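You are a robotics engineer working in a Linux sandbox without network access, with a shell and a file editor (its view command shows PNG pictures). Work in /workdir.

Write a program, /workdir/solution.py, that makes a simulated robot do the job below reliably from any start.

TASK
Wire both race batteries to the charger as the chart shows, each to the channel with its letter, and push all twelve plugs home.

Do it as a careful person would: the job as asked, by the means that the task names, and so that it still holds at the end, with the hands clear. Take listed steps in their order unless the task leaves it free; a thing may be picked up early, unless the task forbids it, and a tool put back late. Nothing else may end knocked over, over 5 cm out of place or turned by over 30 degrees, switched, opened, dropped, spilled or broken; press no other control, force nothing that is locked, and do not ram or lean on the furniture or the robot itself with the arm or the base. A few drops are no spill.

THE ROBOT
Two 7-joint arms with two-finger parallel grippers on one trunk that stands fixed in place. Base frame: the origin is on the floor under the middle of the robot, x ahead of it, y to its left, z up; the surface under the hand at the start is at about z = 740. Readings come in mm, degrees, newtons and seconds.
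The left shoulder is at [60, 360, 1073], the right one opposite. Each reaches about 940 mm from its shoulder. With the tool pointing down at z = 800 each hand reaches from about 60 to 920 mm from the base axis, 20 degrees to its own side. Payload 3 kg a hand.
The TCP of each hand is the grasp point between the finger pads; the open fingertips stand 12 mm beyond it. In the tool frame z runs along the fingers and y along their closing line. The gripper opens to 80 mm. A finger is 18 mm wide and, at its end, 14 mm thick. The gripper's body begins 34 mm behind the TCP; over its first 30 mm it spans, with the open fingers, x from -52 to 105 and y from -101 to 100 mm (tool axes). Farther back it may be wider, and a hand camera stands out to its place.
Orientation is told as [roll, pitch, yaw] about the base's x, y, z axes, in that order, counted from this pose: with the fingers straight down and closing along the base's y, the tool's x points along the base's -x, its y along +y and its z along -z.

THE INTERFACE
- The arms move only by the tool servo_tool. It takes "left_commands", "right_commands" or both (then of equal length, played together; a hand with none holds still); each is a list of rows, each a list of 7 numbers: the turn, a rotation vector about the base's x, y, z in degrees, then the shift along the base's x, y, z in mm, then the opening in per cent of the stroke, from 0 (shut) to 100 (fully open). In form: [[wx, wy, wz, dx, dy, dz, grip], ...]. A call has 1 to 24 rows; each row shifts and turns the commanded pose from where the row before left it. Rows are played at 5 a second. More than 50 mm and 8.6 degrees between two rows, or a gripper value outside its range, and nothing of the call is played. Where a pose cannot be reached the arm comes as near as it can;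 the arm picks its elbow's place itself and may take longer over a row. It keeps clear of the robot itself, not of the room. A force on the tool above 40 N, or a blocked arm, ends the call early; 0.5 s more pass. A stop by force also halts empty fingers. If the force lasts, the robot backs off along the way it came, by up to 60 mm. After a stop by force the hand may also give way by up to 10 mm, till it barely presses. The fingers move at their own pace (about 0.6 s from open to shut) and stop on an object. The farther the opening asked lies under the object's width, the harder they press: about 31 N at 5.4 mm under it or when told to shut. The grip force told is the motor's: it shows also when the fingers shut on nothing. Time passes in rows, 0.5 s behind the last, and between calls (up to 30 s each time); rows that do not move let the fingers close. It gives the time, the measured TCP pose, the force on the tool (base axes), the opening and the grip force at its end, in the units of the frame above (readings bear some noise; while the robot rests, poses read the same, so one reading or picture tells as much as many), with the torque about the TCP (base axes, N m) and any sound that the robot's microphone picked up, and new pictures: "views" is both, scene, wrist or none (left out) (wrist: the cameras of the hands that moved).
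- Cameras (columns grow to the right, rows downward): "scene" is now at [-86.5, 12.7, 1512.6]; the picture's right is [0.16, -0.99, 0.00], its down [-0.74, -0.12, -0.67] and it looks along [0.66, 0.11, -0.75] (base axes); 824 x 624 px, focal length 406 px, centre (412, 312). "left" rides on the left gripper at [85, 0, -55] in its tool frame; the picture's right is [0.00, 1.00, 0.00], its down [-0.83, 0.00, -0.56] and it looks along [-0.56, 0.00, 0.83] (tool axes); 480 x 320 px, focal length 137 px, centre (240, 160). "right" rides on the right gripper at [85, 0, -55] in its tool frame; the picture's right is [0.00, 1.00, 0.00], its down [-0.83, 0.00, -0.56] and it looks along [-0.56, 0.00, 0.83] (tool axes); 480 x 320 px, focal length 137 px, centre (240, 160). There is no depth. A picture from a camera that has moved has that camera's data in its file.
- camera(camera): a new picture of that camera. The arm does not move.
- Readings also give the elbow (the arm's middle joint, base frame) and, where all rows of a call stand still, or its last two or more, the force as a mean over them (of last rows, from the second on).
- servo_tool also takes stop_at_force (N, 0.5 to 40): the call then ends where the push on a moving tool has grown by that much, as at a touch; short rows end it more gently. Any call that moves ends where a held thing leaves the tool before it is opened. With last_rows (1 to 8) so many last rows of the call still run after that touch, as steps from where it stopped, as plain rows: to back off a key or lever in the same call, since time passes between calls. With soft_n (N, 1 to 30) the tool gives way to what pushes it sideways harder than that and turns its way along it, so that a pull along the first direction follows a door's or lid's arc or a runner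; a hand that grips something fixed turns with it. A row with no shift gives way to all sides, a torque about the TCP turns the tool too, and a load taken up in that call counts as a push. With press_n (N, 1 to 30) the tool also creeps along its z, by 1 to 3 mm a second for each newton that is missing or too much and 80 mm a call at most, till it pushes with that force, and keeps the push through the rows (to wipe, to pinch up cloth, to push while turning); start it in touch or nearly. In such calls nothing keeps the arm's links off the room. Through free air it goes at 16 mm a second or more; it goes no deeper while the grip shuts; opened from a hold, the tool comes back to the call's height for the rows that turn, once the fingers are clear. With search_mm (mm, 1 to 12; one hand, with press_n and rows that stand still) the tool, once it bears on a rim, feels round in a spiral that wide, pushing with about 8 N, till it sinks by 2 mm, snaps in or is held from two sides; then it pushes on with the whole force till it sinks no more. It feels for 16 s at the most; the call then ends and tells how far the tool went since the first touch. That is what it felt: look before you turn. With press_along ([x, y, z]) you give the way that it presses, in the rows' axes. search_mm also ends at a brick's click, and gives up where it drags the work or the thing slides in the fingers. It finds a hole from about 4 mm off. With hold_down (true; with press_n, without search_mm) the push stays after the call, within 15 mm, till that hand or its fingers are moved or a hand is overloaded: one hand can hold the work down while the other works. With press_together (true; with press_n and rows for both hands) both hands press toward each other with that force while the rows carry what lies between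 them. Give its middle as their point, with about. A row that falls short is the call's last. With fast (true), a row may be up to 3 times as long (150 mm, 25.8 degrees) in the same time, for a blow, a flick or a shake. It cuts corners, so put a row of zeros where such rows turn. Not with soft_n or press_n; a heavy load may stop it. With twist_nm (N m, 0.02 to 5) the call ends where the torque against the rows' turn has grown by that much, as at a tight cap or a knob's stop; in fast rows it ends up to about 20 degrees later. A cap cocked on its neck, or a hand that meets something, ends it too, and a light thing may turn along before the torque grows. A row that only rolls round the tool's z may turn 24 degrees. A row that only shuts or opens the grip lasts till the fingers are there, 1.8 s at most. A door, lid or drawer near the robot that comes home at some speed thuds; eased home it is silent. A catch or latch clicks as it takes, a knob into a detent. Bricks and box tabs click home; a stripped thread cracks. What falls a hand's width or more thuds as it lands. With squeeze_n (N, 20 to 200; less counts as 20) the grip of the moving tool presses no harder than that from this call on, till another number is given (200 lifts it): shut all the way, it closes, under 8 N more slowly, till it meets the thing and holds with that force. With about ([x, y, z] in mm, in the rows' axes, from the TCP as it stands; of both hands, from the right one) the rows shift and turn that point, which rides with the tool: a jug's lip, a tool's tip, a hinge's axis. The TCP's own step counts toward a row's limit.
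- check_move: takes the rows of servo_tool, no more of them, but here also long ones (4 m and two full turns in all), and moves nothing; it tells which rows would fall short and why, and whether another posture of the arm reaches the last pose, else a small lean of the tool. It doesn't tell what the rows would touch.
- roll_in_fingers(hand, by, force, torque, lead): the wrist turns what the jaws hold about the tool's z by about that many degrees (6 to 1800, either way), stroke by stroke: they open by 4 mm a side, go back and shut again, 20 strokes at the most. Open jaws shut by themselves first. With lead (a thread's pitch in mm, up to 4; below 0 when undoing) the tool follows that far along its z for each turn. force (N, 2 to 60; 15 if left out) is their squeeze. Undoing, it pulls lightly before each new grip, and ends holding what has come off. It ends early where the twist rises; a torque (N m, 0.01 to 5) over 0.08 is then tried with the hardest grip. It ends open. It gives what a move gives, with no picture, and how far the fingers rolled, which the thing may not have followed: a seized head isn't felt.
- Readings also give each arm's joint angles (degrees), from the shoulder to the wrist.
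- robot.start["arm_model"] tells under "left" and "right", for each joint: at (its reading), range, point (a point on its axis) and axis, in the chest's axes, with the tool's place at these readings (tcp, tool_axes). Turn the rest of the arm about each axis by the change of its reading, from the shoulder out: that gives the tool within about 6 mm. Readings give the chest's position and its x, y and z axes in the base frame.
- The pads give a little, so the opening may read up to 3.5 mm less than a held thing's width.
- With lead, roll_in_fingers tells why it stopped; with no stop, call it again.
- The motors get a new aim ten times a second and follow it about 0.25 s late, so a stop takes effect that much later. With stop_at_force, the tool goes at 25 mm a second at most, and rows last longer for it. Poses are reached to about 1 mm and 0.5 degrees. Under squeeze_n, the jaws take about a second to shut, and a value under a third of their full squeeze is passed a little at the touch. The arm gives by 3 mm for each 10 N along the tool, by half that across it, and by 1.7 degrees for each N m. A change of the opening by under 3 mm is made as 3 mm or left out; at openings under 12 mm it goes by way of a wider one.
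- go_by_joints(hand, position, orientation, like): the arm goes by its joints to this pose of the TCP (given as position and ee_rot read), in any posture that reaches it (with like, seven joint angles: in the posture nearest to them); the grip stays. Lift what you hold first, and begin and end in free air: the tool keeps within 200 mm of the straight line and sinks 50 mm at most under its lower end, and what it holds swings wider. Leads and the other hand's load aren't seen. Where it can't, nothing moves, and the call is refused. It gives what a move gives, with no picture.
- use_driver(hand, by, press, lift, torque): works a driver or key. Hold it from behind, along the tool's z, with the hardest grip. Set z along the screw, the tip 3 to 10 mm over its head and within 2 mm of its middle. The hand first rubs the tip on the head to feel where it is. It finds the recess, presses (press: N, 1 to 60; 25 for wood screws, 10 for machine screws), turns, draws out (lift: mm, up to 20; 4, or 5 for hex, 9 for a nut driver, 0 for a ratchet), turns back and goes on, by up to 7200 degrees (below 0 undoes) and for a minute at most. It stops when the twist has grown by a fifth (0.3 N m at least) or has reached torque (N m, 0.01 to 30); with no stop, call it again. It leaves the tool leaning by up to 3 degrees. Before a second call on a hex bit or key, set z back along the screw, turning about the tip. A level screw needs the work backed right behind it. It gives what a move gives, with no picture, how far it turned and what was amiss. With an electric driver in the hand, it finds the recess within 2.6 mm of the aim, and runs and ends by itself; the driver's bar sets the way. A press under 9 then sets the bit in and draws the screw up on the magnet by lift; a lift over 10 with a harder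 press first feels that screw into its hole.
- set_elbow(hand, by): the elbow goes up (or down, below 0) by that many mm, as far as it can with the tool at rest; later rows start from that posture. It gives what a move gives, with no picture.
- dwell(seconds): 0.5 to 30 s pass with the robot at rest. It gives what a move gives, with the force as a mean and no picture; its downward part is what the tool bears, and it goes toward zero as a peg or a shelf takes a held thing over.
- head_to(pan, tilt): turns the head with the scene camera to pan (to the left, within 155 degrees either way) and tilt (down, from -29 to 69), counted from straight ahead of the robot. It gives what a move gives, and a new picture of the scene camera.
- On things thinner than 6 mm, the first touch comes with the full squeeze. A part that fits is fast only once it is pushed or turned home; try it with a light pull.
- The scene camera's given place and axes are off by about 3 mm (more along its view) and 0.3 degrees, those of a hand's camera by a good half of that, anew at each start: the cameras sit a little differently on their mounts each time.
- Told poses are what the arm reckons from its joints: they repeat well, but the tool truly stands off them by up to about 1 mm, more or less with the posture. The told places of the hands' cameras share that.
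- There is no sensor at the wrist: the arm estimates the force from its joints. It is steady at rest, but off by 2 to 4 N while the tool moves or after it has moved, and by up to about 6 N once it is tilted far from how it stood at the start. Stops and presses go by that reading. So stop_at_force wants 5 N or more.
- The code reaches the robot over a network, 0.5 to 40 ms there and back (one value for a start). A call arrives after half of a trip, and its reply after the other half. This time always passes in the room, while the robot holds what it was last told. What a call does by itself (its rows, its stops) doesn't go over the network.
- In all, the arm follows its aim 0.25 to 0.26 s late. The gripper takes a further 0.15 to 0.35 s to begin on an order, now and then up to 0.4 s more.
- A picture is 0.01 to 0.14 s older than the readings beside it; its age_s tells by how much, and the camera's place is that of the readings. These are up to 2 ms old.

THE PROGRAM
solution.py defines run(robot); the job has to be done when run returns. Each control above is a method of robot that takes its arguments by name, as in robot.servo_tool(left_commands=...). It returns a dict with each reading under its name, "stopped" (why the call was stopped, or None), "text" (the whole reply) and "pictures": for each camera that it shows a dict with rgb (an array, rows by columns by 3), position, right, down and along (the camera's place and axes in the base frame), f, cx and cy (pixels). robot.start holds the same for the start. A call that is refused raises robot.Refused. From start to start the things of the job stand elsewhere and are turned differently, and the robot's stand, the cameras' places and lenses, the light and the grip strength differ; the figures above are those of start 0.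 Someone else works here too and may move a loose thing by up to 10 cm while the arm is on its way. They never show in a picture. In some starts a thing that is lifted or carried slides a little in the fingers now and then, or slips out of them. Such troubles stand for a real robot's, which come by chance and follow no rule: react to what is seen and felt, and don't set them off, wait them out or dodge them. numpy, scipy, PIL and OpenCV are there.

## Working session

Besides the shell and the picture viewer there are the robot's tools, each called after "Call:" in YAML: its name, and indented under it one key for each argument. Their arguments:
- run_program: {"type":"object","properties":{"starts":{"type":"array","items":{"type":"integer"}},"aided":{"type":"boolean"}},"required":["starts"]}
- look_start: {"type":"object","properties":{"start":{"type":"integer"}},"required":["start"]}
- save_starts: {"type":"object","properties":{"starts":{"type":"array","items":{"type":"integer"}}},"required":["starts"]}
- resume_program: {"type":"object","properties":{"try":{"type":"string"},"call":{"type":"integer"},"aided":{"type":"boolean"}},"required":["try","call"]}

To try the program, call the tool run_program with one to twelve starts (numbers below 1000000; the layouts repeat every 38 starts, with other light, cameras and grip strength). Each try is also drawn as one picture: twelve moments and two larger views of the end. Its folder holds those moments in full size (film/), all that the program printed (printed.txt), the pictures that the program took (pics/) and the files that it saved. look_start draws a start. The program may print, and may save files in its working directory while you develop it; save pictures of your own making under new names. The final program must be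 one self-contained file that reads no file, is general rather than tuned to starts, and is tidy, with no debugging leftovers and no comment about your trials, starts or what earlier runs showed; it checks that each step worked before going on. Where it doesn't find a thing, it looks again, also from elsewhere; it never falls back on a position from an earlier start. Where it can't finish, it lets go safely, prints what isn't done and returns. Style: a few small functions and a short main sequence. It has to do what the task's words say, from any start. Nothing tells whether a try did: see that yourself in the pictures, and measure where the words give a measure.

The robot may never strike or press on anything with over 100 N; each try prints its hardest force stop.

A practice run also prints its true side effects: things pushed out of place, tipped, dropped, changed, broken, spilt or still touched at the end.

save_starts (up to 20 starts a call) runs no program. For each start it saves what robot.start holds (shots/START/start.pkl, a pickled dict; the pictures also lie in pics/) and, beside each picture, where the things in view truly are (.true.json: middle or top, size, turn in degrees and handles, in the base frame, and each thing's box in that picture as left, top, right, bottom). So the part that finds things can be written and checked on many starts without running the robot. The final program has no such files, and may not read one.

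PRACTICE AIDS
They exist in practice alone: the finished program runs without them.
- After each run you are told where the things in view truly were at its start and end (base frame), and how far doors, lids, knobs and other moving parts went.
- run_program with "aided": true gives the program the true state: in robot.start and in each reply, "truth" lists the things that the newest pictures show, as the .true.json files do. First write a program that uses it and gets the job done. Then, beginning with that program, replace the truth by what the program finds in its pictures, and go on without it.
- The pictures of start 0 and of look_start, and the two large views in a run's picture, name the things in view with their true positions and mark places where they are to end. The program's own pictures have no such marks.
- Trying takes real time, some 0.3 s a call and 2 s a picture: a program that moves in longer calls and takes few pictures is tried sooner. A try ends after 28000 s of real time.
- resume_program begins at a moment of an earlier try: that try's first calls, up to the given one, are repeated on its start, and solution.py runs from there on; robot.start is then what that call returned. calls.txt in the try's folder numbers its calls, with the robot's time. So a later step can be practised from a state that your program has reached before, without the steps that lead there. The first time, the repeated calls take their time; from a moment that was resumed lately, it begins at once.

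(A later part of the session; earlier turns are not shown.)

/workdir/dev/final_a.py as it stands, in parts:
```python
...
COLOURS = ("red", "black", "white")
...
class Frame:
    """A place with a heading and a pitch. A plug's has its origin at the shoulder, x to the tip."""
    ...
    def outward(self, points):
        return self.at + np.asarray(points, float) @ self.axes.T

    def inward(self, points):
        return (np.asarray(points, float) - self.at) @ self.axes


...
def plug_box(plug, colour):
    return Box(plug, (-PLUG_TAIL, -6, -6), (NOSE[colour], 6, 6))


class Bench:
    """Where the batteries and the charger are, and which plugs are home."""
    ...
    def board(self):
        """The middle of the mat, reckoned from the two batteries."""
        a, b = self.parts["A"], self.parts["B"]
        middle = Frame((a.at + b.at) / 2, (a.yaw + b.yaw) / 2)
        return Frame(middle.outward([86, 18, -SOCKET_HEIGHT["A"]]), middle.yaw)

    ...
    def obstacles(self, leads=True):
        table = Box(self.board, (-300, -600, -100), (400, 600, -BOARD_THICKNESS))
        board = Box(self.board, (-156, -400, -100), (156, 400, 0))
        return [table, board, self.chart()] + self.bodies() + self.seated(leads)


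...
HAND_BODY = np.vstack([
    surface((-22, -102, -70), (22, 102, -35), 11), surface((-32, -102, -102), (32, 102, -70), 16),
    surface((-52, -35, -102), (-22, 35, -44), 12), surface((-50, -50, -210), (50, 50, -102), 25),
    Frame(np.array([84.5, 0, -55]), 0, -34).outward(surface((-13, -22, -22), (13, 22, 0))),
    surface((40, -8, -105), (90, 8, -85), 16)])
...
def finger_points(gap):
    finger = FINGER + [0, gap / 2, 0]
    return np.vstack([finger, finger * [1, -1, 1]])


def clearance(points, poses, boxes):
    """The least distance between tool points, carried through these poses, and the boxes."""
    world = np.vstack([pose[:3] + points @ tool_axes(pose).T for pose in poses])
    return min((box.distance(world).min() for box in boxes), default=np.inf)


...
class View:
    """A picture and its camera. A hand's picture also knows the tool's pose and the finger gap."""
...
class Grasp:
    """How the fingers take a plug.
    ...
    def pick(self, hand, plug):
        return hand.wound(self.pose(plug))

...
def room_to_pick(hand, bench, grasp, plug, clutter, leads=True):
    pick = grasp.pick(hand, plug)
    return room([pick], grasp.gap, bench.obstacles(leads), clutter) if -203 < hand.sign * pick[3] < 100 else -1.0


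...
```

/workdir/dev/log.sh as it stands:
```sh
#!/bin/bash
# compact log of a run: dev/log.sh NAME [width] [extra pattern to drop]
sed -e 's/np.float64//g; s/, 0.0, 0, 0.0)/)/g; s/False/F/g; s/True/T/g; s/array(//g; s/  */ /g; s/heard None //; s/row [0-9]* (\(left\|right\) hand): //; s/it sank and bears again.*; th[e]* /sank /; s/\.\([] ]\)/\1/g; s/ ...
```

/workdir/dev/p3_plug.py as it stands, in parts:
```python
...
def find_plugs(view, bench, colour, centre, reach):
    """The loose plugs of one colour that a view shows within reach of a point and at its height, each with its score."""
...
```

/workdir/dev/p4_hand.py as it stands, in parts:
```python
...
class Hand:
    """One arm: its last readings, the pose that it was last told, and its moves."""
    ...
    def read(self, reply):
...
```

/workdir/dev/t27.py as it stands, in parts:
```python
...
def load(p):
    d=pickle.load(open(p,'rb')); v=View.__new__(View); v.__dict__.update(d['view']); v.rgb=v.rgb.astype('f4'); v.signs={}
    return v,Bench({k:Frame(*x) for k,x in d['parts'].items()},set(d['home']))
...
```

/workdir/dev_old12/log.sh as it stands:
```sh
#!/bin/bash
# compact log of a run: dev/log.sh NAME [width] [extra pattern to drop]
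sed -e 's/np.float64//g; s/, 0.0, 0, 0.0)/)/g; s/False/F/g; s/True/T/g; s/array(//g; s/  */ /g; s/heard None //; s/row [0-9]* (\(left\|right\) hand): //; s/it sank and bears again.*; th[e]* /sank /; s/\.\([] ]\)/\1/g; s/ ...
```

Call:
run_program:
  starts: [5,11,1,3,2,4,6,7]
  aided: true

```text
start 5: the program ran to its end; ended at 299 s after 275 calls; force stops 0; side effects: none; picture: runs/051_start5/film.png
truly, at the start (base frame, mm): red lead middle [650.0, 284.0, 752.0]; red plug middle [629.0, 191.0, 754.0], turned -180.0 degrees; red plug middle [671.0, 191.0, 754.0], turned 180.0 degrees; white lead middle [748.0, 284.0, 752.0]; white plug middle [727.0, 194.0, 754.0], turned -180.0 degrees; white plug middle [769.0, 194.0, 754.0], turned 180.0 degrees; black lead middle [846.0, 284.0, 752.0]; black plug middle [825.0, 190.0, 754.0], turned -180.0 degrees; black plug middle [867.0, 190.0, 754.0], turned 180.0 degrees; black lead middle [651.0, -332.0, 752.0]; black plug middle [629.0, -238.0, 754.0], turned 0.0 degrees; black plug middle [671.0, -239.0, 754.0], turned 0.0 degrees; red lead middle [748.0, -332.0, 752.0]; red plug middle [727.0, -239.0, 754.0], turned 0.0 degrees; red plug middle [769.0, -239.0, 754.0], turned 0.0 degrees; white lead middle [846.0, -332.0, 752.0]
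truly, at the end (base frame, mm): red lead middle [677.0, 22.0, 794.0]; red plug middle [764.0, 68.0, 781.0], turned -90.0 degrees; red plug middle [656.0, 72.0, 784.0], turned 55.0 degrees; white lead middle [751.0, 284.0, 752.0]; black lead middle [846.0, 284.0, 752.0]; black lead middle [651.0, -332.0, 752.0]; black plug middle [629.0, -238.0, 754.0], turned 0.0 degrees; black plug middle [672.0, -239.0, 754.0], turned 0.0 degrees; red lead middle [749.0, -332.0, 752.0]; red plug middle [728.0, -239.0, 754.0], turned 0.0 degrees; red plug middle [770.0, -239.0, 754.0], turned 0.0 degrees; white lead middle [846.0, -332.0, 752.0]; white plug middle [825.0, -242.0, 754.0], turned 0.0 degrees; white plug middle [867.0, -242.0, 754.0], turned 0.0 degrees; blue race battery middle [656.0, 58.0, 761.0], turned -90.0 degrees; charging board middle [749.0, -24.0, 748.0], turned -90.0 degrees
  step [-0.3 -1.1  3.2] [-4.1  0.6 12.4] 
     step [-0.3 -1.  -1. ] [-1.7 -1.4  6.5] 
   peck 273.8 (0, 0) touch 0.0 easy 9.9 depth 15.0 force 6
   pushed 273.8 True [-0.3 -1.  -1. ] 13.0 
     step [-0.3 -1.  -1.1] [-2.9 -1.6  7.8] 
     step [-0.3 -1.  -1.2] [-2.3 -2.  12.3] 
     step [-0.3 -1.  -1.5] [-3.6 -0.8 15.2] 
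     step [-0.3 -1.1 -1.7] [-5.4 -0.2 18. ] 
     step [-0.4 -1.1 -1.9] [-2.3 -1.4 18.8] 
     step [-0.4 -1.2 -2.2] [-3.  -0.8 21.8] 
     step [-0.4 -1.2 -2.2] [-3.4 -2.  21.4] 
     step [-0.3 -1.2 -2.2] [-5.1  0.4 28. ] 
   bottom 15.0 16.2 28
   regrip 279.6 16.2 28
     step [-0.  -1.   1.1] [-3.4  2.3  4.9] 
     step [-0.1 -0.9  1.1] [-3.7  0.9  7. ] 
     step [-0.1 -0.9  1.1] [-4.9  1.3 11.3] 
     step [-0.1 -0.9  1.1] [-3.3  1.3 13.4] 
     step [-0.1 -0.9  1.1] [-4.4  1.6 17.9] 
     step [-0.1 -0.9  1. ] [-4.9  1.6 19.9] 
     step [-0.1 -0.9  1. ] [-5.9  2.  22.9] 
     step [-0.1 -0.9  1. ] [-7.3  2.9 26.1] 
   bottom 12.9 13.0 26 False
not home: []

start 11: the program ran to its end; ended at 292 s after 244 calls; force stops 0; side effects: none; picture: runs/051_start11/film.png
truly, at the start (base frame, mm): red lead middle [593.0, 254.0, 752.0]; red plug middle [574.0, 160.0, 754.0], turned -178.0 degrees; red plug middle [616.0, 161.0, 754.0], turned -179.0 degrees; white lead middle [691.0, 257.0, 752.0]; white plug middle [672.0, 166.0, 754.0], turned -178.0 degrees; white plug middle [714.0, 167.0, 754.0], turned -179.0 degrees; black lead middle [789.0, 260.0, 752.0]; black plug middle [770.0, 165.0, 754.0], turned -178.0 degrees; black plug middle [812.0, 167.0, 754.0], turned -179.0 degrees; black lead middle [609.0, -362.0, 752.0]; black plug middle [586.0, -269.0, 754.0], turned 1.0 degrees; black plug middle [628.0, -267.0, 754.0], turned 2.0 degrees; red lead middle [707.0, -359.0, 752.0]; red plug middle [684.0, -266.0, 754.0], turned 1.0 degrees; red plug middle [726.0, -265.0, 754.0], turned 2.0 degrees; white lead middle [805.0, -356.0, 752.0]
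truly, at the end (base frame, mm): red lead middle [593.0, 254.0, 752.0]; red plug middle [575.0, 160.0, 754.0], turned -178.0 degrees; red plug middle [617.0, 161.0, 754.0], turned -179.0 degrees; white lead middle [692.0, 257.0, 752.0]; white plug middle [672.0, 166.0, 754.0], turned -179.0 degrees; white plug middle [714.0, 166.0, 754.0], turned -179.0 degrees; black lead middle [662.0, 97.0, 774.0]; black plug middle [713.0, 9.0, 781.0], turned -89.0 degrees; black plug middle [757.0, 188.0, 759.0], turned -47.0 degrees; black lead middle [609.0, -362.0, 752.0]; black plug middle [586.0, -269.0, 754.0], turned 1.0 degrees; black plug middle [628.0, -268.0, 754.0], turned 2.0 degrees; red lead middle [707.0, -359.0, 752.0]; red plug middle [684.0, -266.0, 754.0], turned 2.0 degrees; red plug middle [726.0, -265.0, 754.0], turned 2.0 degrees; white lead middle [805.0, -356.0, 752.0]
 truth-want [-0.  1.  4.] tilt 21 yaw 2.0
   lay down at 90
black plug of battery A: the plug did not click home
   lettering 0.84 [0.5 0.5]
follow 227.4 10 [0.5 0.4 0. ] -0.2
  see#15 227.4 
  see#16 232.0 r 0.95 (-71 215 5) h-89 p0 e(-1 1 0) | r 0.83 (-113 216 5) h-88 p0 e(-1 1 0) | b 0.82 (63 211 5) h53 p0 e(-0 -1 -5) | w 1.00 (-15 218 6) h-88 p0 e(-1 1 0) | w 0.96 (27 217 6) h-89 p0 e(-0 1 0)
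plan ('A', 'A', 'black') (0, False, 0, 0, 0) [ 90. 250.   6.] 32 True
  see#17 241.1 b 0.67 (62 211 8) h45 p21 e(-1 -0 -2)
   lay down at 45
   lettering 0.85 [0.5 0.5]
follow 261.7 10 [0.3 0.2 0. ] -0.1
  see#18 261.7 
  see#19 266.3 r 0.91 (-71 216 6) h-88 p-0 e(-1 2 0) | r 0.82 (-113 216 5) h-88 p0 e(-1 1 0) | b 0.78 (72 229 5) h55 p0 e(0 0 -5) | w 1.00 (-15 218 6) h-88 p0 e(-1 1 0) | w 0.95 (27 218 6) h-89 p0 e(-0 2 0)
plan ('A', 'A', 'black') (0, False, 0, 0, 0) [ 90. 260.   6.] 34 True
  see#20 275.3 b 0.68 (72 229 7) h48 p21 e(-0 1 -3)
   lay down at 45
not home: [('A', 'A', 'black')]

start 1: the program ran to its end; ended at 286 s after 263 calls; force stops 0; side effects: none; picture: runs/051_start1/film.png
truly, at the start (base frame, mm): red lead middle [588.0, 271.0, 752.0]; red plug middle [569.0, 177.0, 754.0], turned -179.0 degrees; red plug middle [611.0, 178.0, 754.0], turned -179.0 degrees; white lead middle [686.0, 272.0, 752.0]; white plug middle [667.0, 181.0, 754.0], turned -179.0 degrees; white plug middle [709.0, 182.0, 754.0], turned -179.0 degrees; black lead middle [784.0, 274.0, 752.0]; black plug middle [765.0, 180.0, 754.0], turned -179.0 degrees; black plug middle [807.0, 180.0, 754.0], turned -179.0 degrees; black lead middle [597.0, -345.0, 752.0]; black plug middle [574.0, -252.0, 754.0], turned 1.0 degrees; black plug middle [616.0, -251.0, 754.0], turned 1.0 degrees; red lead middle [695.0, -344.0, 752.0]; red plug middle [672.0, -251.0, 754.0], turned 1.0 degrees; red plug middle [714.0, -250.0, 754.0], turned 1.0 degrees; white lead middle [792.0, -343.0, 752.0]
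truly, at the end (base frame, mm): red lead middle [618.0, 10.0, 795.0]; red plug middle [704.0, 56.0, 781.0], turned -89.0 degrees; red plug middle [597.0, 60.0, 784.0], turned 47.0 degrees; white lead middle [687.0, 272.0, 752.0]; white plug middle [668.0, 181.0, 754.0], turned -179.0 degrees; black lead middle [784.0, 274.0, 752.0]; black lead middle [597.0, -345.0, 752.0]; black plug middle [574.0, -252.0, 754.0], turned 1.0 degrees; black plug middle [616.0, -251.0, 754.0], turned 1.0 degrees; red lead middle [695.0, -344.0, 752.0]; red plug middle [672.0, -251.0, 754.0], turned 1.0 degrees; red plug middle [714.0, -250.0, 754.0], turned 1.0 degrees; white lead middle [792.0, -343.0, 752.0]; white plug middle [770.0, -253.0, 754.0], turned 1.0 degrees; white plug middle [812.0, -252.0, 754.0], turned 1.0 degrees; blue race battery middle [597.0, 46.0, 761.0], turned -89.0 degrees
 step [ 0.1 -1.2  7.3] [-0.7 -0.5  4.7] 
     step [ 0.1 -1.2  7.3] [-1.9  0.3  8.3] 
     step [ 0.1 -1.1  6.7] [-2.9  0.8 12.6] 
     step [ 0.1 -1.2  6.2] [-3.9  0.7 15.4] 
     step [ 0.1 -1.1  5.7] [-4.4  0.9 18.1] 
     step [ 0.1 -1.1  5.6] [-4.9  1.1 19.5] 
     step [ 0.  -1.1  5.3] [-3.2  0.9 20.8] 
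     step [ 0.  -1.2  4.7] [-3.3  1.2 22.7] 
     step [ 0.2 -1.8  0.6] [-0.2 -1.3 14.8] 
   peck 265.8 (0, 0) touch 0.0 easy 7.3 depth 13.4 force 15
   pushed 265.8 True [ 0.2 -1.8  0.6] 13.6 
     step [ 0.2 -1.8  0.6] [-0.6 -3.  16.3] 
     step [ 0.3 -1.8  0.6] [-2.7 -1.4 22.9] 
   bottom 13.4 13.4 23
   regrip 267.1 13.4 23
     step [-0.2 -1.7  2.6] [-1.9  1.3  5.3] 
     step [-0.2 -1.7  2.6] [-3.3  1.9 10.3] 
     step [-0.2 -1.7  2.6] [-4.7  2.6 15.5] 
     step [-0.2 -1.7  2.5] [-5.8  3.1 18.9] 
     step [-0.2 -1.7  2.5] [-6.2  3.  20.7] 
     step [-0.3 -1.7  2.5] [-4.4  2.8 22.6] 
     step [-0.3 -1.7  2.4] [-4.3  3.1 27. ] 
   bottom 11.4 11.6 27 False
not home: []

start 3: the program ran to its end; ended at 254 s after 197 calls; force stops 0; side effects: none; picture: runs/051_start3/film.png
truly, at the start (base frame, mm): red lead middle [614.0, 287.0, 752.0]; red plug middle [593.0, 193.0, 754.0], turned -180.0 degrees; red plug middle [635.0, 193.0, 754.0], turned -180.0 degrees; white lead middle [712.0, 287.0, 752.0]; white plug middle [691.0, 196.0, 754.0], turned -180.0 degrees; white plug middle [733.0, 196.0, 754.0], turned -180.0 degrees; black lead middle [810.0, 287.0, 752.0]; black plug middle [789.0, 193.0, 754.0], turned -180.0 degrees; black plug middle [831.0, 193.0, 754.0], turned -180.0 degrees; black lead middle [615.0, -330.0, 752.0]; black plug middle [594.0, -236.0, 754.0], turned 0.0 degrees; black plug middle [636.0, -236.0, 754.0], turned 0.0 degrees; red lead middle [713.0, -330.0, 752.0]; red plug middle [692.0, -236.0, 754.0], turned 0.0 degrees; red plug middle [734.0, -236.0, 754.0], turned 0.0 degrees; white lead middle [811.0, -329.0, 752.0]
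truly, at the end (base frame, mm): red lead middle [614.0, 287.0, 752.0]; red plug middle [594.0, 193.0, 754.0], turned -180.0 degrees; red plug middle [636.0, 193.0, 754.0], turned 180.0 degrees; white lead middle [712.0, 287.0, 752.0]; white plug middle [692.0, 196.0, 754.0], turned -180.0 degrees; white plug middle [734.0, 196.0, 754.0], turned -180.0 degrees; black lead middle [679.0, 127.0, 774.0]; black plug middle [728.0, 39.0, 781.0], turned -90.0 degrees; black plug middle [776.0, 215.0, 759.0], turned -47.0 degrees; black lead middle [615.0, -330.0, 752.0]; black plug middle [594.0, -236.0, 754.0], turned 0.0 degrees; black plug middle [636.0, -236.0, 754.0], turned 0.0 degrees; red lead middle [713.0, -330.0, 752.0]; red plug middle [692.0, -236.0, 754.0], turned 0.0 degrees; red plug middle [734.0, -236.0, 754.0], turned 0.0 degrees; white lead middle [811.0, -329.0, 752.0]
 yaw 1.0
  see#13 170.4 
   droop 0.37
   lay down at 90
black plug of battery A: the plug has slid in the fingers
   lettering 0.85 [-0.5  0.5]
follow 189.2 10 [-0.6  0.2  0. ] -0.0
  see#14 189.2 
  see#15 193.9 r 0.86 (-71 216 5) h-91 p0 e(0 2 1) | r 0.73 (-113 216 5) h-90 p0 e(1 2 1) | b 0.65 (72 222 5) h53 p0 e(2 1 -4) | w 1.03 (-16 219 6) h-89 p0 e(-0 2 1) | w 1.04 (27 219 5) h-89 p0 e(0 2 1)
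plan ('A', 'A', 'black') (0, False, 0, 0, 0) [ 90. 250.   6.] 31 True
  see#16 202.7 b 0.54 (72 223 7) h45 p25 e(2 2 -3)
   lay down at 45
   lettering 0.86 [-0.5 -0. ]
follow 223.8 10 [-0.6  0.   0. ] -0.1
  see#17 223.8 
  see#18 228.4 r 0.87 (-71 216 5) h-90 p0 e(1 2 1) | r 0.73 (-113 216 5) h-90 p-0 e(1 2 1) | b 0.62 (74 230 5) h55 p0 e(2 1 -4) | w 1.04 (-15 218 6) h-90 p0 e(0 2 1) | w 1.03 (27 218 6) h-89 p0 e(0 2 1)
plan ('A', 'A', 'black') (0, False, 0, 0, 0) [ 90. 260.   6.] 33 True
  see#19 237.8 b 0.54 (74 231 7) h48 p24 e(2 1 -2)
   lay down at 45
not home: [('A', 'A', 'black')]

start 2: the program ran to its end; ended at 384 s after 355 calls; force stops 0; side effects: none; picture: runs/051_start2/film.png
truly, at the start (base frame, mm): red lead middle [589.0, 257.0, 752.0]; red plug middle [568.0, 163.0, 754.0], turned 180.0 degrees; red plug middle [610.0, 163.0, 754.0], turned 180.0 degrees; white lead middle [687.0, 257.0, 752.0]; white plug middle [666.0, 166.0, 754.0], turned 180.0 degrees; white plug middle [708.0, 166.0, 754.0], turned 180.0 degrees; black lead middle [785.0, 256.0, 752.0]; black plug middle [764.0, 163.0, 754.0], turned 180.0 degrees; black plug middle [806.0, 163.0, 754.0], turned 180.0 degrees; black lead middle [588.0, -360.0, 752.0]; black plug middle [567.0, -266.0, 754.0], turned 0.0 degrees; black plug middle [609.0, -266.0, 754.0], turned 0.0 degrees; red lead middle [686.0, -360.0, 752.0]; red plug middle [665.0, -266.0, 754.0], turned 0.0 degrees; red plug middle [707.0, -266.0, 754.0], turned 0.0 degrees; white lead middle [784.0, -360.0, 752.0]
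truly, at the end (base frame, mm): red lead middle [589.0, 257.0, 752.0]; red plug middle [568.0, 163.0, 754.0], turned 179.0 degrees; red plug middle [610.0, 163.0, 754.0], turned 179.0 degrees; white lead middle [687.0, 257.0, 752.0]; white plug middle [666.0, 166.0, 754.0], turned 180.0 degrees; white plug middle [708.0, 166.0, 754.0], turned 180.0 degrees; black lead middle [785.0, 256.0, 752.0]; black plug middle [765.0, 163.0, 754.0], turned 179.0 degrees; black plug middle [806.0, 163.0, 754.0], turned 179.0 degrees; black lead middle [596.0, -149.0, 777.0]; black plug middle [703.0, -112.0, 781.0], turned -90.0 degrees; black plug middle [654.0, -231.0, 763.0], turned -128.0 degrees; red lead middle [686.0, -360.0, 752.0]; red plug middle [665.0, -266.0, 754.0], turned 0.0 degrees; red plug middle [707.0, -266.0, 754.0], turned 0.0 degrees; white lead middle [784.0, -360.0, 752.0]
.2 force 13
     step [ 1.  -3.4 16.7] [1.3 0.3 0.8] 
     step [ 0.6 -3.4 14.7] [2.  0.4 0.8] 
     step [ 0.9 -3.5 13. ] [2.4 0.5 0.8] 
     step [ 1.  -2.6 12.2] [2.  1.7 5.1] 
     step [ 0.9 -2.5 12.1] [3.3 2.2 8.9] 
     step [ 1.3 -2.2 10.8] [ 3.6  1.8 10.9] 
     step [ 1.4 -2.2 10.5] [ 2.1  1.4 13.6] 
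     step [ 1.4 -2.1 10.1] [ 1.5  1.6 16.4] 
     step [ 1.4 -2.1  9.8] [ 0.9  2.3 16.9] 
     step [ 1.5 -2.1  9.6] [ 0.   0.5 22.2] 
     step [ 1.6 -2.1  9.3] [-0.6  0.4 24.2] 
   peck 354.9 (-4.4, 0) touch 0.0 easy 3.2 depth 4.7 force 24
   pushed 355.8 False [ 0.2 -3.2 18.3] 11.5 
  see#17 356.5 
   held: truth-want [-0. -5.  0.] tilt 19 yaw 178.0
   lay down at 90
black plug of battery B: the plug did not click home
   lettering 0.86 [ 1.  -0.5]
follow 377.2 6 [ 0.5 -0.1  0. ] 0.0
  see#18 377.2 
black plug of battery B: time cap
   lettering 0.86 [ 0.5 -0. ]
follow 382.4 6 [0.3 0.  0. ] 0.1
  see#19 382.4 
black plug of battery B: time cap
not home: [('B', 'B', 'black')]

start 4: the program ran to its end; ended at 246 s after 223 calls; force stops 0; side effects: none; picture: runs/051_start4/film.png
truly, at the start (base frame, mm): red lead middle [649.0, 338.0, 752.0]; red plug middle [630.0, 244.0, 754.0], turned -179.0 degrees; red plug middle [672.0, 245.0, 754.0], turned -179.0 degrees; white lead middle [747.0, 340.0, 752.0]; white plug middle [728.0, 249.0, 754.0], turned -179.0 degrees; white plug middle [770.0, 250.0, 754.0], turned -179.0 degrees; black lead middle [845.0, 342.0, 752.0]; black plug middle [826.0, 248.0, 754.0], turned -179.0 degrees; black plug middle [868.0, 249.0, 754.0], turned -179.0 degrees; black lead middle [661.0, -278.0, 752.0]; black plug middle [638.0, -185.0, 754.0], turned 1.0 degrees; black plug middle [680.0, -184.0, 754.0], turned 1.0 degrees; red lead middle [759.0, -276.0, 752.0]; red plug middle [736.0, -183.0, 754.0], turned 1.0 degrees; red plug middle [778.0, -182.0, 754.0], turned 1.0 degrees; white lead middle [857.0, -274.0, 752.0]
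truly, at the end (base frame, mm): red lead middle [649.0, 338.0, 752.0]; red plug middle [630.0, 244.0, 754.0], turned -179.0 degrees; red plug middle [672.0, 245.0, 754.0], turned -179.0 degrees; white lead middle [747.0, 340.0, 752.0]; white plug middle [728.0, 249.0, 754.0], turned -179.0 degrees; white plug middle [770.0, 250.0, 754.0], turned -179.0 degrees; black lead middle [845.0, 342.0, 752.0]; black plug middle [826.0, 248.0, 754.0], turned -179.0 degrees; black plug middle [868.0, 249.0, 754.0], turned -179.0 degrees; black lead middle [658.0, -33.0, 800.0]; black plug middle [769.0, -28.0, 781.0], turned -89.0 degrees; black plug middle [664.0, -101.0, 784.0], turned -177.0 degrees; red lead middle [759.0, -276.0, 752.0]; red plug middle [737.0, -183.0, 754.0], turned 0.0 degrees; red plug middle [778.0, -182.0, 754.0], turned 1.0 degrees; white lead middle [857.0, -274.0, 752.0]
alse
     step [ 0.4 -1.8  5.3] [-1.1  6.5 16.2] 
     step [ 0.4 -1.8  5.2] [-1.7  2.5 26.5] 
   after 8.8 26 False False
   regrip 215.1 8.8 26
     step [ 0.3 -1.7  8.3] [-1.1  2.1  2.5] 
     step [ 0.5 -1.9  7.3] [-2.1  2.1  5.6] 
     step [ 0.5 -1.9  7. ] [-2.2  0.8  9.3] 
     step [ 0.5 -1.9  6.5] [-2.6  0.7 12.2] 
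     step [ 0.4 -1.9  5.8] [-1.5  1.7 12.5] 
     step [ 0.6 -2.1  1.8] [-1.7  1.  10.5] 
   pushed 224.7 True [ 0.6 -2.1  1.8] 10.7 
     step [ 0.5 -2.1  1.7] [-3.9  0.3 15.9] 
     step [ 0.5 -2.2  1.7] [-0.6  1.9 16.2] 
     step [ 0.5 -2.2  1.6] [-2.2 -1.8 22.8] 
   bottom 12.2 12.4 23
   regrip 226.9 12.4 23
     step [ 0.8 -2.   3. ] [-2.7  1.8  6.7] 
     step [ 0.8 -2.   2.9] [-4.2  0.6 11. ] 
     step [ 0.7 -2.1  2.9] [-1.5  1.4 12.2] 
     step [ 0.7 -2.1  2.8] [-2.8  0.3 16.8] 
     step [ 0.8 -2.2  2.7] [-2.4  3.4 15.5] 
     step [ 0.9 -2.3  2.7] [-3.8  0.1 22.5] 
     step [ 0.9 -2.3  2.6] [-5.2 -0.4 25.8] 
   bottom 11.0 11.4 26 False
not home: []

start 6: the program ran to its end; ended at 331 s after 298 calls; force stops 0; side effects: none; picture: runs/051_start6/film.png
truly, at the start (base frame, mm): red lead middle [590.0, 355.0, 752.0]; red plug middle [571.0, 261.0, 754.0], turned -179.0 degrees; red plug middle [613.0, 262.0, 754.0], turned -179.0 degrees; white lead middle [688.0, 357.0, 752.0]; white plug middle [669.0, 266.0, 754.0], turned -179.0 degrees; white plug middle [711.0, 267.0, 754.0], turned -179.0 degrees; black lead middle [786.0, 359.0, 752.0]; black plug middle [767.0, 265.0, 754.0], turned -179.0 degrees; black plug middle [809.0, 265.0, 754.0], turned -179.0 degrees; black lead middle [601.0, -261.0, 752.0]; black plug middle [578.0, -168.0, 754.0], turned 1.0 degrees; black plug middle [620.0, -167.0, 754.0], turned 1.0 degrees; red lead middle [699.0, -259.0, 752.0]; red plug middle [676.0, -166.0, 754.0], turned 1.0 degrees; red plug middle [718.0, -165.0, 754.0], turned 1.0 degrees; white lead middle [797.0, -257.0, 752.0]
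truly, at the end (base frame, mm): red lead middle [590.0, 355.0, 752.0]; red plug middle [571.0, 261.0, 754.0], turned -179.0 degrees; red plug middle [613.0, 262.0, 754.0], turned -179.0 degrees; white lead middle [688.0, 357.0, 752.0]; white plug middle [669.0, 266.0, 754.0], turned -179.0 degrees; white plug middle [711.0, 267.0, 754.0], turned -179.0 degrees; black lead middle [786.0, 359.0, 752.0]; black plug middle [767.0, 265.0, 754.0], turned -179.0 degrees; black plug middle [809.0, 265.0, 754.0], turned -179.0 degrees; black lead middle [598.0, -16.0, 800.0]; black plug middle [709.0, -11.0, 781.0], turned -89.0 degrees; black plug middle [604.0, -85.0, 784.0], turned -180.0 degrees; red lead middle [699.0, -259.0, 752.0]; red plug middle [676.0, -166.0, 754.0], turned 1.0 degrees; red plug middle [718.0, -165.0, 754.0], turned 1.0 degrees; white lead middle [797.0, -257.0, 752.0]
  step [ 0.5 -0.4  6.6] [-0.8  0.3  5.5] 
     step [ 0.4 -0.   5.9] [-1.4  0.   8.5] 
     step [ 0.4 -0.1  5.2] [-2.1 -0.4 10.5] 
     step [ 0.3 -0.4  4.7] [-3.4 -0.7 14. ] 
     step [ 0.4 -0.2  0.8] [-1.5  0.7  6.2] 
   peck 308.0 (0, 0) touch 0.0 easy 8.8 depth 13.2 force 6
   pushed 308.0 True [ 0.4 -0.2  0.8] 11.4 
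     step [ 0.5 -0.2  0.5] [-2.3  0.   9.8] 
     step [ 0.5 -0.2  0.5] [-3.9 -0.1 13.6] 
     step [ 0.5 -0.2  0.5] [-3.1 -0.5 17. ] 
     step [ 0.5 -0.3  0.5] [-4.5 -2.2 22. ] 
     step [ 0.5 -0.3  0.4] [-3.   0.3 21.8] 
     step [ 0.6 -0.3  0.4] [-4.  -0.3 25.6] 
   bottom 13.2 13.6 26
   regrip 312.4 13.6 26
     step [ 0.6 -0.3  1.5] [-1.8 -0.1  6.5] 
     step [ 0.6 -0.3  1.5] [-2.7 -0.6 10.2] 
     step [ 0.7 -0.3  1.4] [-5.7 -2.2 16.6] 
     step [ 0.7 -0.3  1.4] [-5.4 -2.3 19.3] 
     step [ 0.7 -0.4  1.4] [-3.9  2.1 11.7] 
     step [ 0.7 -0.4  1.4] [-5.5 -2.  23.9] 
     step [ 0.7 -0.4  1.4] [-5.1 -1.6 26.9] 
   bottom 12.5 12.6 27 False
not home: []

start 7: the program ran to its end; ended at 247 s after 225 calls; force stops 0; side effects: none; picture: runs/051_start7/film.png
truly, at the start (base frame, mm): red lead middle [598.0, 373.0, 752.0]; red plug middle [578.0, 279.0, 754.0], turned 180.0 degrees; red plug middle [620.0, 279.0, 754.0], turned 180.0 degrees; white lead middle [697.0, 373.0, 752.0]; white plug middle [676.0, 282.0, 754.0], turned 180.0 degrees; white plug middle [718.0, 282.0, 754.0], turned 180.0 degrees; black lead middle [794.0, 372.0, 752.0]; black plug middle [774.0, 279.0, 754.0], turned 180.0 degrees; black plug middle [816.0, 279.0, 754.0], turned 180.0 degrees; black lead middle [598.0, -244.0, 752.0]; black plug middle [577.0, -150.0, 754.0], turned 0.0 degrees; black plug middle [619.0, -150.0, 754.0], turned 0.0 degrees; red lead middle [696.0, -244.0, 752.0]; red plug middle [675.0, -150.0, 754.0], turned 0.0 degrees; red plug middle [717.0, -150.0, 754.0], turned 0.0 degrees; white lead middle [794.0, -244.0, 752.0]
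truly, at the end (base frame, mm): red lead middle [617.0, 113.0, 795.0]; red plug middle [712.0, 156.0, 781.0], turned -90.0 degrees; red plug middle [604.0, 161.0, 783.0], turned -1.0 degrees; white lead middle [697.0, 373.0, 752.0]; white plug middle [677.0, 282.0, 754.0], turned -179.0 degrees; black lead middle [794.0, 372.0, 752.0]; black plug middle [816.0, 279.0, 754.0], turned 180.0 degrees; black lead middle [599.0, -244.0, 752.0]; black plug middle [577.0, -150.0, 754.0], turned 0.0 degrees; black plug middle [619.0, -150.0, 754.0], turned 0.0 degrees; red lead middle [696.0, -244.0, 752.0]; red plug middle [675.0, -150.0, 754.0], turned 0.0 degrees; red plug middle [717.0, -150.0, 754.0], turned 0.0 degrees; white lead middle [794.0, -244.0, 752.0]; white plug middle [773.0, -153.0, 754.0], turned 0.0 degrees; white plug middle [815.0, -153.0, 754.0], turned 0.0 degrees
7 7.2] [-2.5  0.1 24.2] 
   after 6.8 24 False False
   rocked 214.9 6.8 8.7 20 False
     step [0.4 2.2 5.3] [-0.7 -3.8 22.4] 
     step [0.4 2.2 5.3] [-1.3 -3.2 25.4] 
   after 8.7 25 False False
   regrip 216.3 8.7 25
     step [-0.   2.8  8.5] [-1.4  0.4  3.8] 
     step [0.1 3.  7.3] [-2.6  1.7  8.8] 
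     step [0.2 3.  6.9] [-2.1  2.  10.3] 
     step [0.4 2.9 6.2] [-2.9  2.5 12.6] 
     step [0.2 2.8 2.2] [-0.7  0.3  7.4] 
   pushed 225.2 True [0.2 2.8 2.2] 10.6 
     step [0.2 2.8 2.2] [-2.3  0.8 12. ] 
     step [0.2 2.8 2.2] [-3.3  1.1 15.1] 
     step [0.3 2.8 2.1] [-4.8  1.4 20.2] 
     step [0.2 2.9 2.1] [-3.   1.2 22.8] 
   bottom 11.8 11.9 23
   regrip 228.1 11.9 23
     step [-0.   3.7  3.2] [-2.6  0.4  5.2] 
     step [-0.   3.8  3.2] [-4.1  0.7 10.7] 
     step [-0.   3.8  3.2] [-4.7  0.9 13.3] 
     step [-0.   3.9  3.1] [-3.6  0.8 18. ] 
     step [-0.   3.9  3.1] [-4.  -0.2 19.1] 
     step [0.1 3.9 3. ] [-5.1  2.2 25.2] 
   bottom 10.7 11.0 25 False
not home: []
```

```bash
cd /workdir; cp dev/final_a.py solution.py; python3 dev/sum.py '051_*' | cut -c1-220; grep -h "gripped" runs/051_start{5,1,6}/printed.txt; dev/log.sh 051_start3 190 'lettering\|follow' | tail -n 22
```

```text
051_start1: cr.+ Ar<13>.........-{not click home} Ar.+ not home: []
051_start11: cb.+ Ab~ Ab<9>...-K{not click home} Ab~ Ab~ not home: [('A', 'A', 'black')]
051_start2: cb.+ Bb<13>.........-{not click home} Bb.........-{not click home}{time cap}x2 not home: [('B', 'B', 'black')]
051_start3: cb.+ Ab~ Ab<13>{in the fingers} Ab~ Ab~ not home: [('A', 'A', 'black')]
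051_start4: cb.+ Bb<-16>.........rrR+ not home: []
051_start5: cr.+ Ar<9>.........-{not click home} Ar.+ not home: []
051_start6: cb.+ Bb<11>........rrR-{it is home} Bb~ Bb.+ not home: []
051_start7: cr.+ Ar<-16>.........rrR+ not home: []
   gripped 61.2 11.1 [-0.1 -0.   0.4] 0
   gripped 252.7 13.0 [2.  0.  2.6] 8
   gripped 59.8 11.2 [-0.4  0.  -0.5] 0
   gripped 242.9 13.6 [0.9 0.  1.7] 4
   gripped 60.7 11.1 [0.4 0.  0.2] 0
   gripped 289.1 11.4 [5.3 0.  8.4] 23
 pushed 87.1 T [-1.3 -0.4 0.2] 11.3 
 see#7 107.2 r 0.87 (-71 216 5) h-90 e(0 3 1) | r 0.75 (-113 216 6) h-90 e(1 2 1) | b 0.68 (38 168 5) h4 e(2 1 0) | w 1.03 (27 219 6) h-89 e(0 2 1) | w 1.03 (-16 219 6) h-90 e(-0 2 1)
plan ('A', 'A', 'black') (15, F, -8, 0, 0) [90 250 6] 31 T
 see#8 115.2 b 0.87 (38 168 5) h3 p2 e(1 1 -0)
 lay down at 45
 see#10 141.5 r 0.88 (-71 216 6) h-90 e(1 3 1) | r 0.70 (-113 216 5) h-90 e(1 2 1) | b 0.71 (80 241 5) h33 e(1 0 -1) | w 1.04 (-15 219 5) h-89 e(0 3 1) | w 0.80 (27 219 6) h-89 e(0 3 1)
plan ('A', 'A', 'black') (30, F, 0.0, 0, 3) [-86 32 25] 90 F
 see#11 149.6 b 0.75 (81 242 4) h32 p9 e(2 1 -2)
INJECT 11.1 9 13
 held: [-1 -3 4] tilt 19 yaw 1.0
 droop 0.37
 lay down at 90
black plug of battery A: the plug has slid in the fingers
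 see#15 193.9 r 0.86 (-71 216 5) h-91 e(0 2 1) | r 0.73 (-113 216 5) h-90 e(1 2 1) | b 0.65 (72 222 5) h53 e(2 1 -4) | w 1.03 (-16 219 6) h-89 e(-0 2 1) | w 1.04 (27 219 5) h-89 e(0 2 1)
plan ('A', 'A', 'black') (0, F, 0, 0, 0) [90 250 6] 31 T
 see#16 202.7 b 0.54 (72 223 7) h45 p25 e(2 2 -3)
 lay down at 45
 see#18 228.4 r 0.87 (-71 216 5) h-90 e(1 2 1) | r 0.73 (-113 216 5) h-90 e(1 2 1) | b 0.62 (74 230 5) h55 e(2 1 -4) | w 1.04 (-15 218 6) h-90 e(0 2 1) | w 1.03 (27 218 6) h-89 e(0 2 1)
plan ('A', 'A', 'black') (0, F, 0, 0, 0) [90 260 6] 33 T
 see#19 237.8 b 0.54 (74 231 7) h48 p24 e(2 1 -2)
 lay down at 45
not home: [('A', 'A', 'black')]
```

```bash
cd /workdir; cat dev/off.py | head -20; grep -n "unreachable" runs/051_start3/printed.txt | tail -n 4; python3 - <<'E'
exec(open('/workdir/dev/off.py').read())
import pickle
for run,n in (('051_start3',18),('051_start3',15),('051_start11',19)):
    d=pickle.load(open(f'/workdir/runs/{run}/see%03d.pkl'%n,'rb')); b=Bench({k:Frame(*v) for k,v in d['parts'].items()},d['home'])
    v=View.__new__(View); v.__dict__.update(d['view']); v.rgb=v.rgb.astype('f4')
    mat=b.board.outward([-20,160,5.5]),240
    loose={c:find_plugs(v,b,c,*mat) for c in COLOURS}; plug=max(loose['black'],key=lambda f:f[0])[1]
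    clutter=[plug_box(p,c) for c in COLOURS for _,p in loose[c] if p is not plug]
    h=Hand.__new__(Hand); h.sign=1
    print(run,b.board.inward(plug.at).round(),round(plug.yaw))
    for skew in (0,-10,-20,10,20):
        g=Grasp(30,back=3,skew=skew); pick=g.pick(h,plug)
        print(' ',skew,round(room_to_pick(h,b,g,plug,clutter),1),'fing obst %.1f clut %.1f body obst %.1f clut %.1f'%(clearance(finger_points(g.gap),[pick],b.obstacles()),clearance(finger_points(g.gap),[pick],clutter),clearance(HAND_BODY,[pick],b.obstacles()),clearance(HAND_BODY,[pick],clutter)), np.argmin([clearance(HAND_BODY,[pick],[o]) for o in b.obstacles()]))
E
```

```text
import sys,json,glob,pickle,time,types,os
import numpy as np
from PIL import Image
np.set_printoptions(suppress=True,precision=1,linewidth=200)
DEBUG=[]; OPT={}
for f in sorted(glob.glob('/workdir/dev/p[1-3]*.py')): exec(compile(open(f).read(),f,'exec'))
CAMAX=np.stack([[0,1,0],[-.8278,0,-.561],[-.561,0,.8278]],1)
def vload(path,gap=80,mount=None):
    c=json.load(open(path.replace('.png','.json'))); c['rgb']=np.array(Image.open(path).convert('RGB'))
    if 'scene' in path: return View(c)
    ax=np.stack([c['right'],c['down'],c['along']],1)@CAMAX.T
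    return View(c,types.SimpleNamespace(at=np.array(c['position'])-ax@[85,0,-55],axes=ax,gap=gap,mount=np.zeros(6) if mount is None else mount))
def dump():
    for d in DEBUG: print('  ',*d)
    DEBUG.clear()
def draw(view,plugs,s=2):
    im=cv2.resize(view.rgb.astype('u1'),None,fx=s,fy=s,interpolation=cv2.INTER_CUBIC)
    for colour,p in plugs:
        for pts in plug_shapes(colour):
            h=cv2.convexHull((((view.pixel(p.outward(pts))+.5)*s-.5)*16).astype(np.int32)); cv2.polylines(im,[h],True,(0,255,255),1,cv2.LINE_AA,4)Traceback (most recent call last):
  File "<stdin>", line 9, in <module>
NameError: name 'Hand' is not defined
```

```bash
cd /workdir; cat > dev/why.py <<'E'
exec(open('/workdir/dev/off.py').read())
note=lambda *a:None
for f in ('p4_hand','p5_plan'): exec(open(f'/workdir/dev/{f}.py').read())
for run,n in (('051_start3',18),('051_start3',15),('051_start11',19)):
    d=pickle.load(open(f'/workdir/runs/{run}/see%03d.pkl'%n,'rb')); b=Bench({k:Frame(*v) for k,v in d['parts'].items()},d['home'])
    v=View.__new__(View); v.__dict__.update(d['view']); v.rgb=v.rgb.astype('f4')
    mat=b.board.outward([-20,160,5.5]),240
    loose={c:find_plugs(v,b,c,*mat) for c in COLOURS}; plug=max(loose['black'],key=lambda f:f[0])[1]
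    clutter=[plug_box(p,c) for c in COLOURS for _,p in loose[c] if p is not plug]
    h=Hand.__new__(Hand); h.sign=1
    print(run,b.board.inward(plug.at).round(),round(plug.yaw))
    for skew in (0,-10,-20,10,20):
        g=Grasp(30,back=3,skew=skew); pick=g.pick(h,plug)
        print(' ',skew,round(room_to_pick(h,b,g,plug,clutter),1),'fing obst %.1f clut %.1f body obst %.1f clut %.1f'%(clearance(finger_points(g.gap),[pick],b.obstacles()),clearance(finger_points(g.gap),[pick],clutter),clearance(HAND_BODY,[pick],b.obstacles()),clearance(HAND_BODY,[pick],clutter)), np.argmin([clearance(HAND_BODY,[pick],[o]) for o in b.obstacles()]))
E
python3 dev/why.py
```

```text
051_start3 [ 79. 238.   5.] 55
  0 -2.7 fing obst 1.0 clut 8.1 body obst 0.3 clut 23.8 8
  -10 -0.7 fing obst 1.0 clut 8.0 body obst 2.3 clut 23.9 7
  -20 -2.4 fing obst 1.0 clut 9.5 body obst 0.6 clut 19.6 7
  10 -11.7 fing obst 1.0 clut 8.0 body obst -8.7 clut 23.9 7
  20 -23.1 fing obst 1.0 clut 7.9 body obst -20.1 clut 24.0 7
051_start3 [ 78. 230.   5.] 53
  0 -1.7 fing obst 1.0 clut 7.1 body obst 1.3 clut 23.9 7
  -10 -7.2 fing obst 1.0 clut 7.3 body obst -4.2 clut 24.0 7
  -20 -9.3 fing obst 1.0 clut 8.2 body obst -6.3 clut 23.9 7
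  10 -8.7 fing obst 1.0 clut 6.0 body obst -5.7 clut 24.0 7
  20 -25.2 fing obst 1.0 clut 5.7 body obst -22.2 clut 24.0 7
051_start11 [ 78. 236.   5.] 55
  0 -0.5 fing obst 1.0 clut 6.7 body obst 2.5 clut 23.8 8
  -10 -1.7 fing obst 1.0 clut 6.6 body obst 1.3 clut 24.0 7
  -20 -4.2 fing obst 1.0 clut 7.8 body obst -1.2 clut 20.2 7
  10 -8.3 fing obst 1.0 clut 5.8 body obst -5.3 clut 23.9 7
  20 -23.1 fing obst 1.0 clut 5.7 body obst -20.1 clut 24.0 7
```

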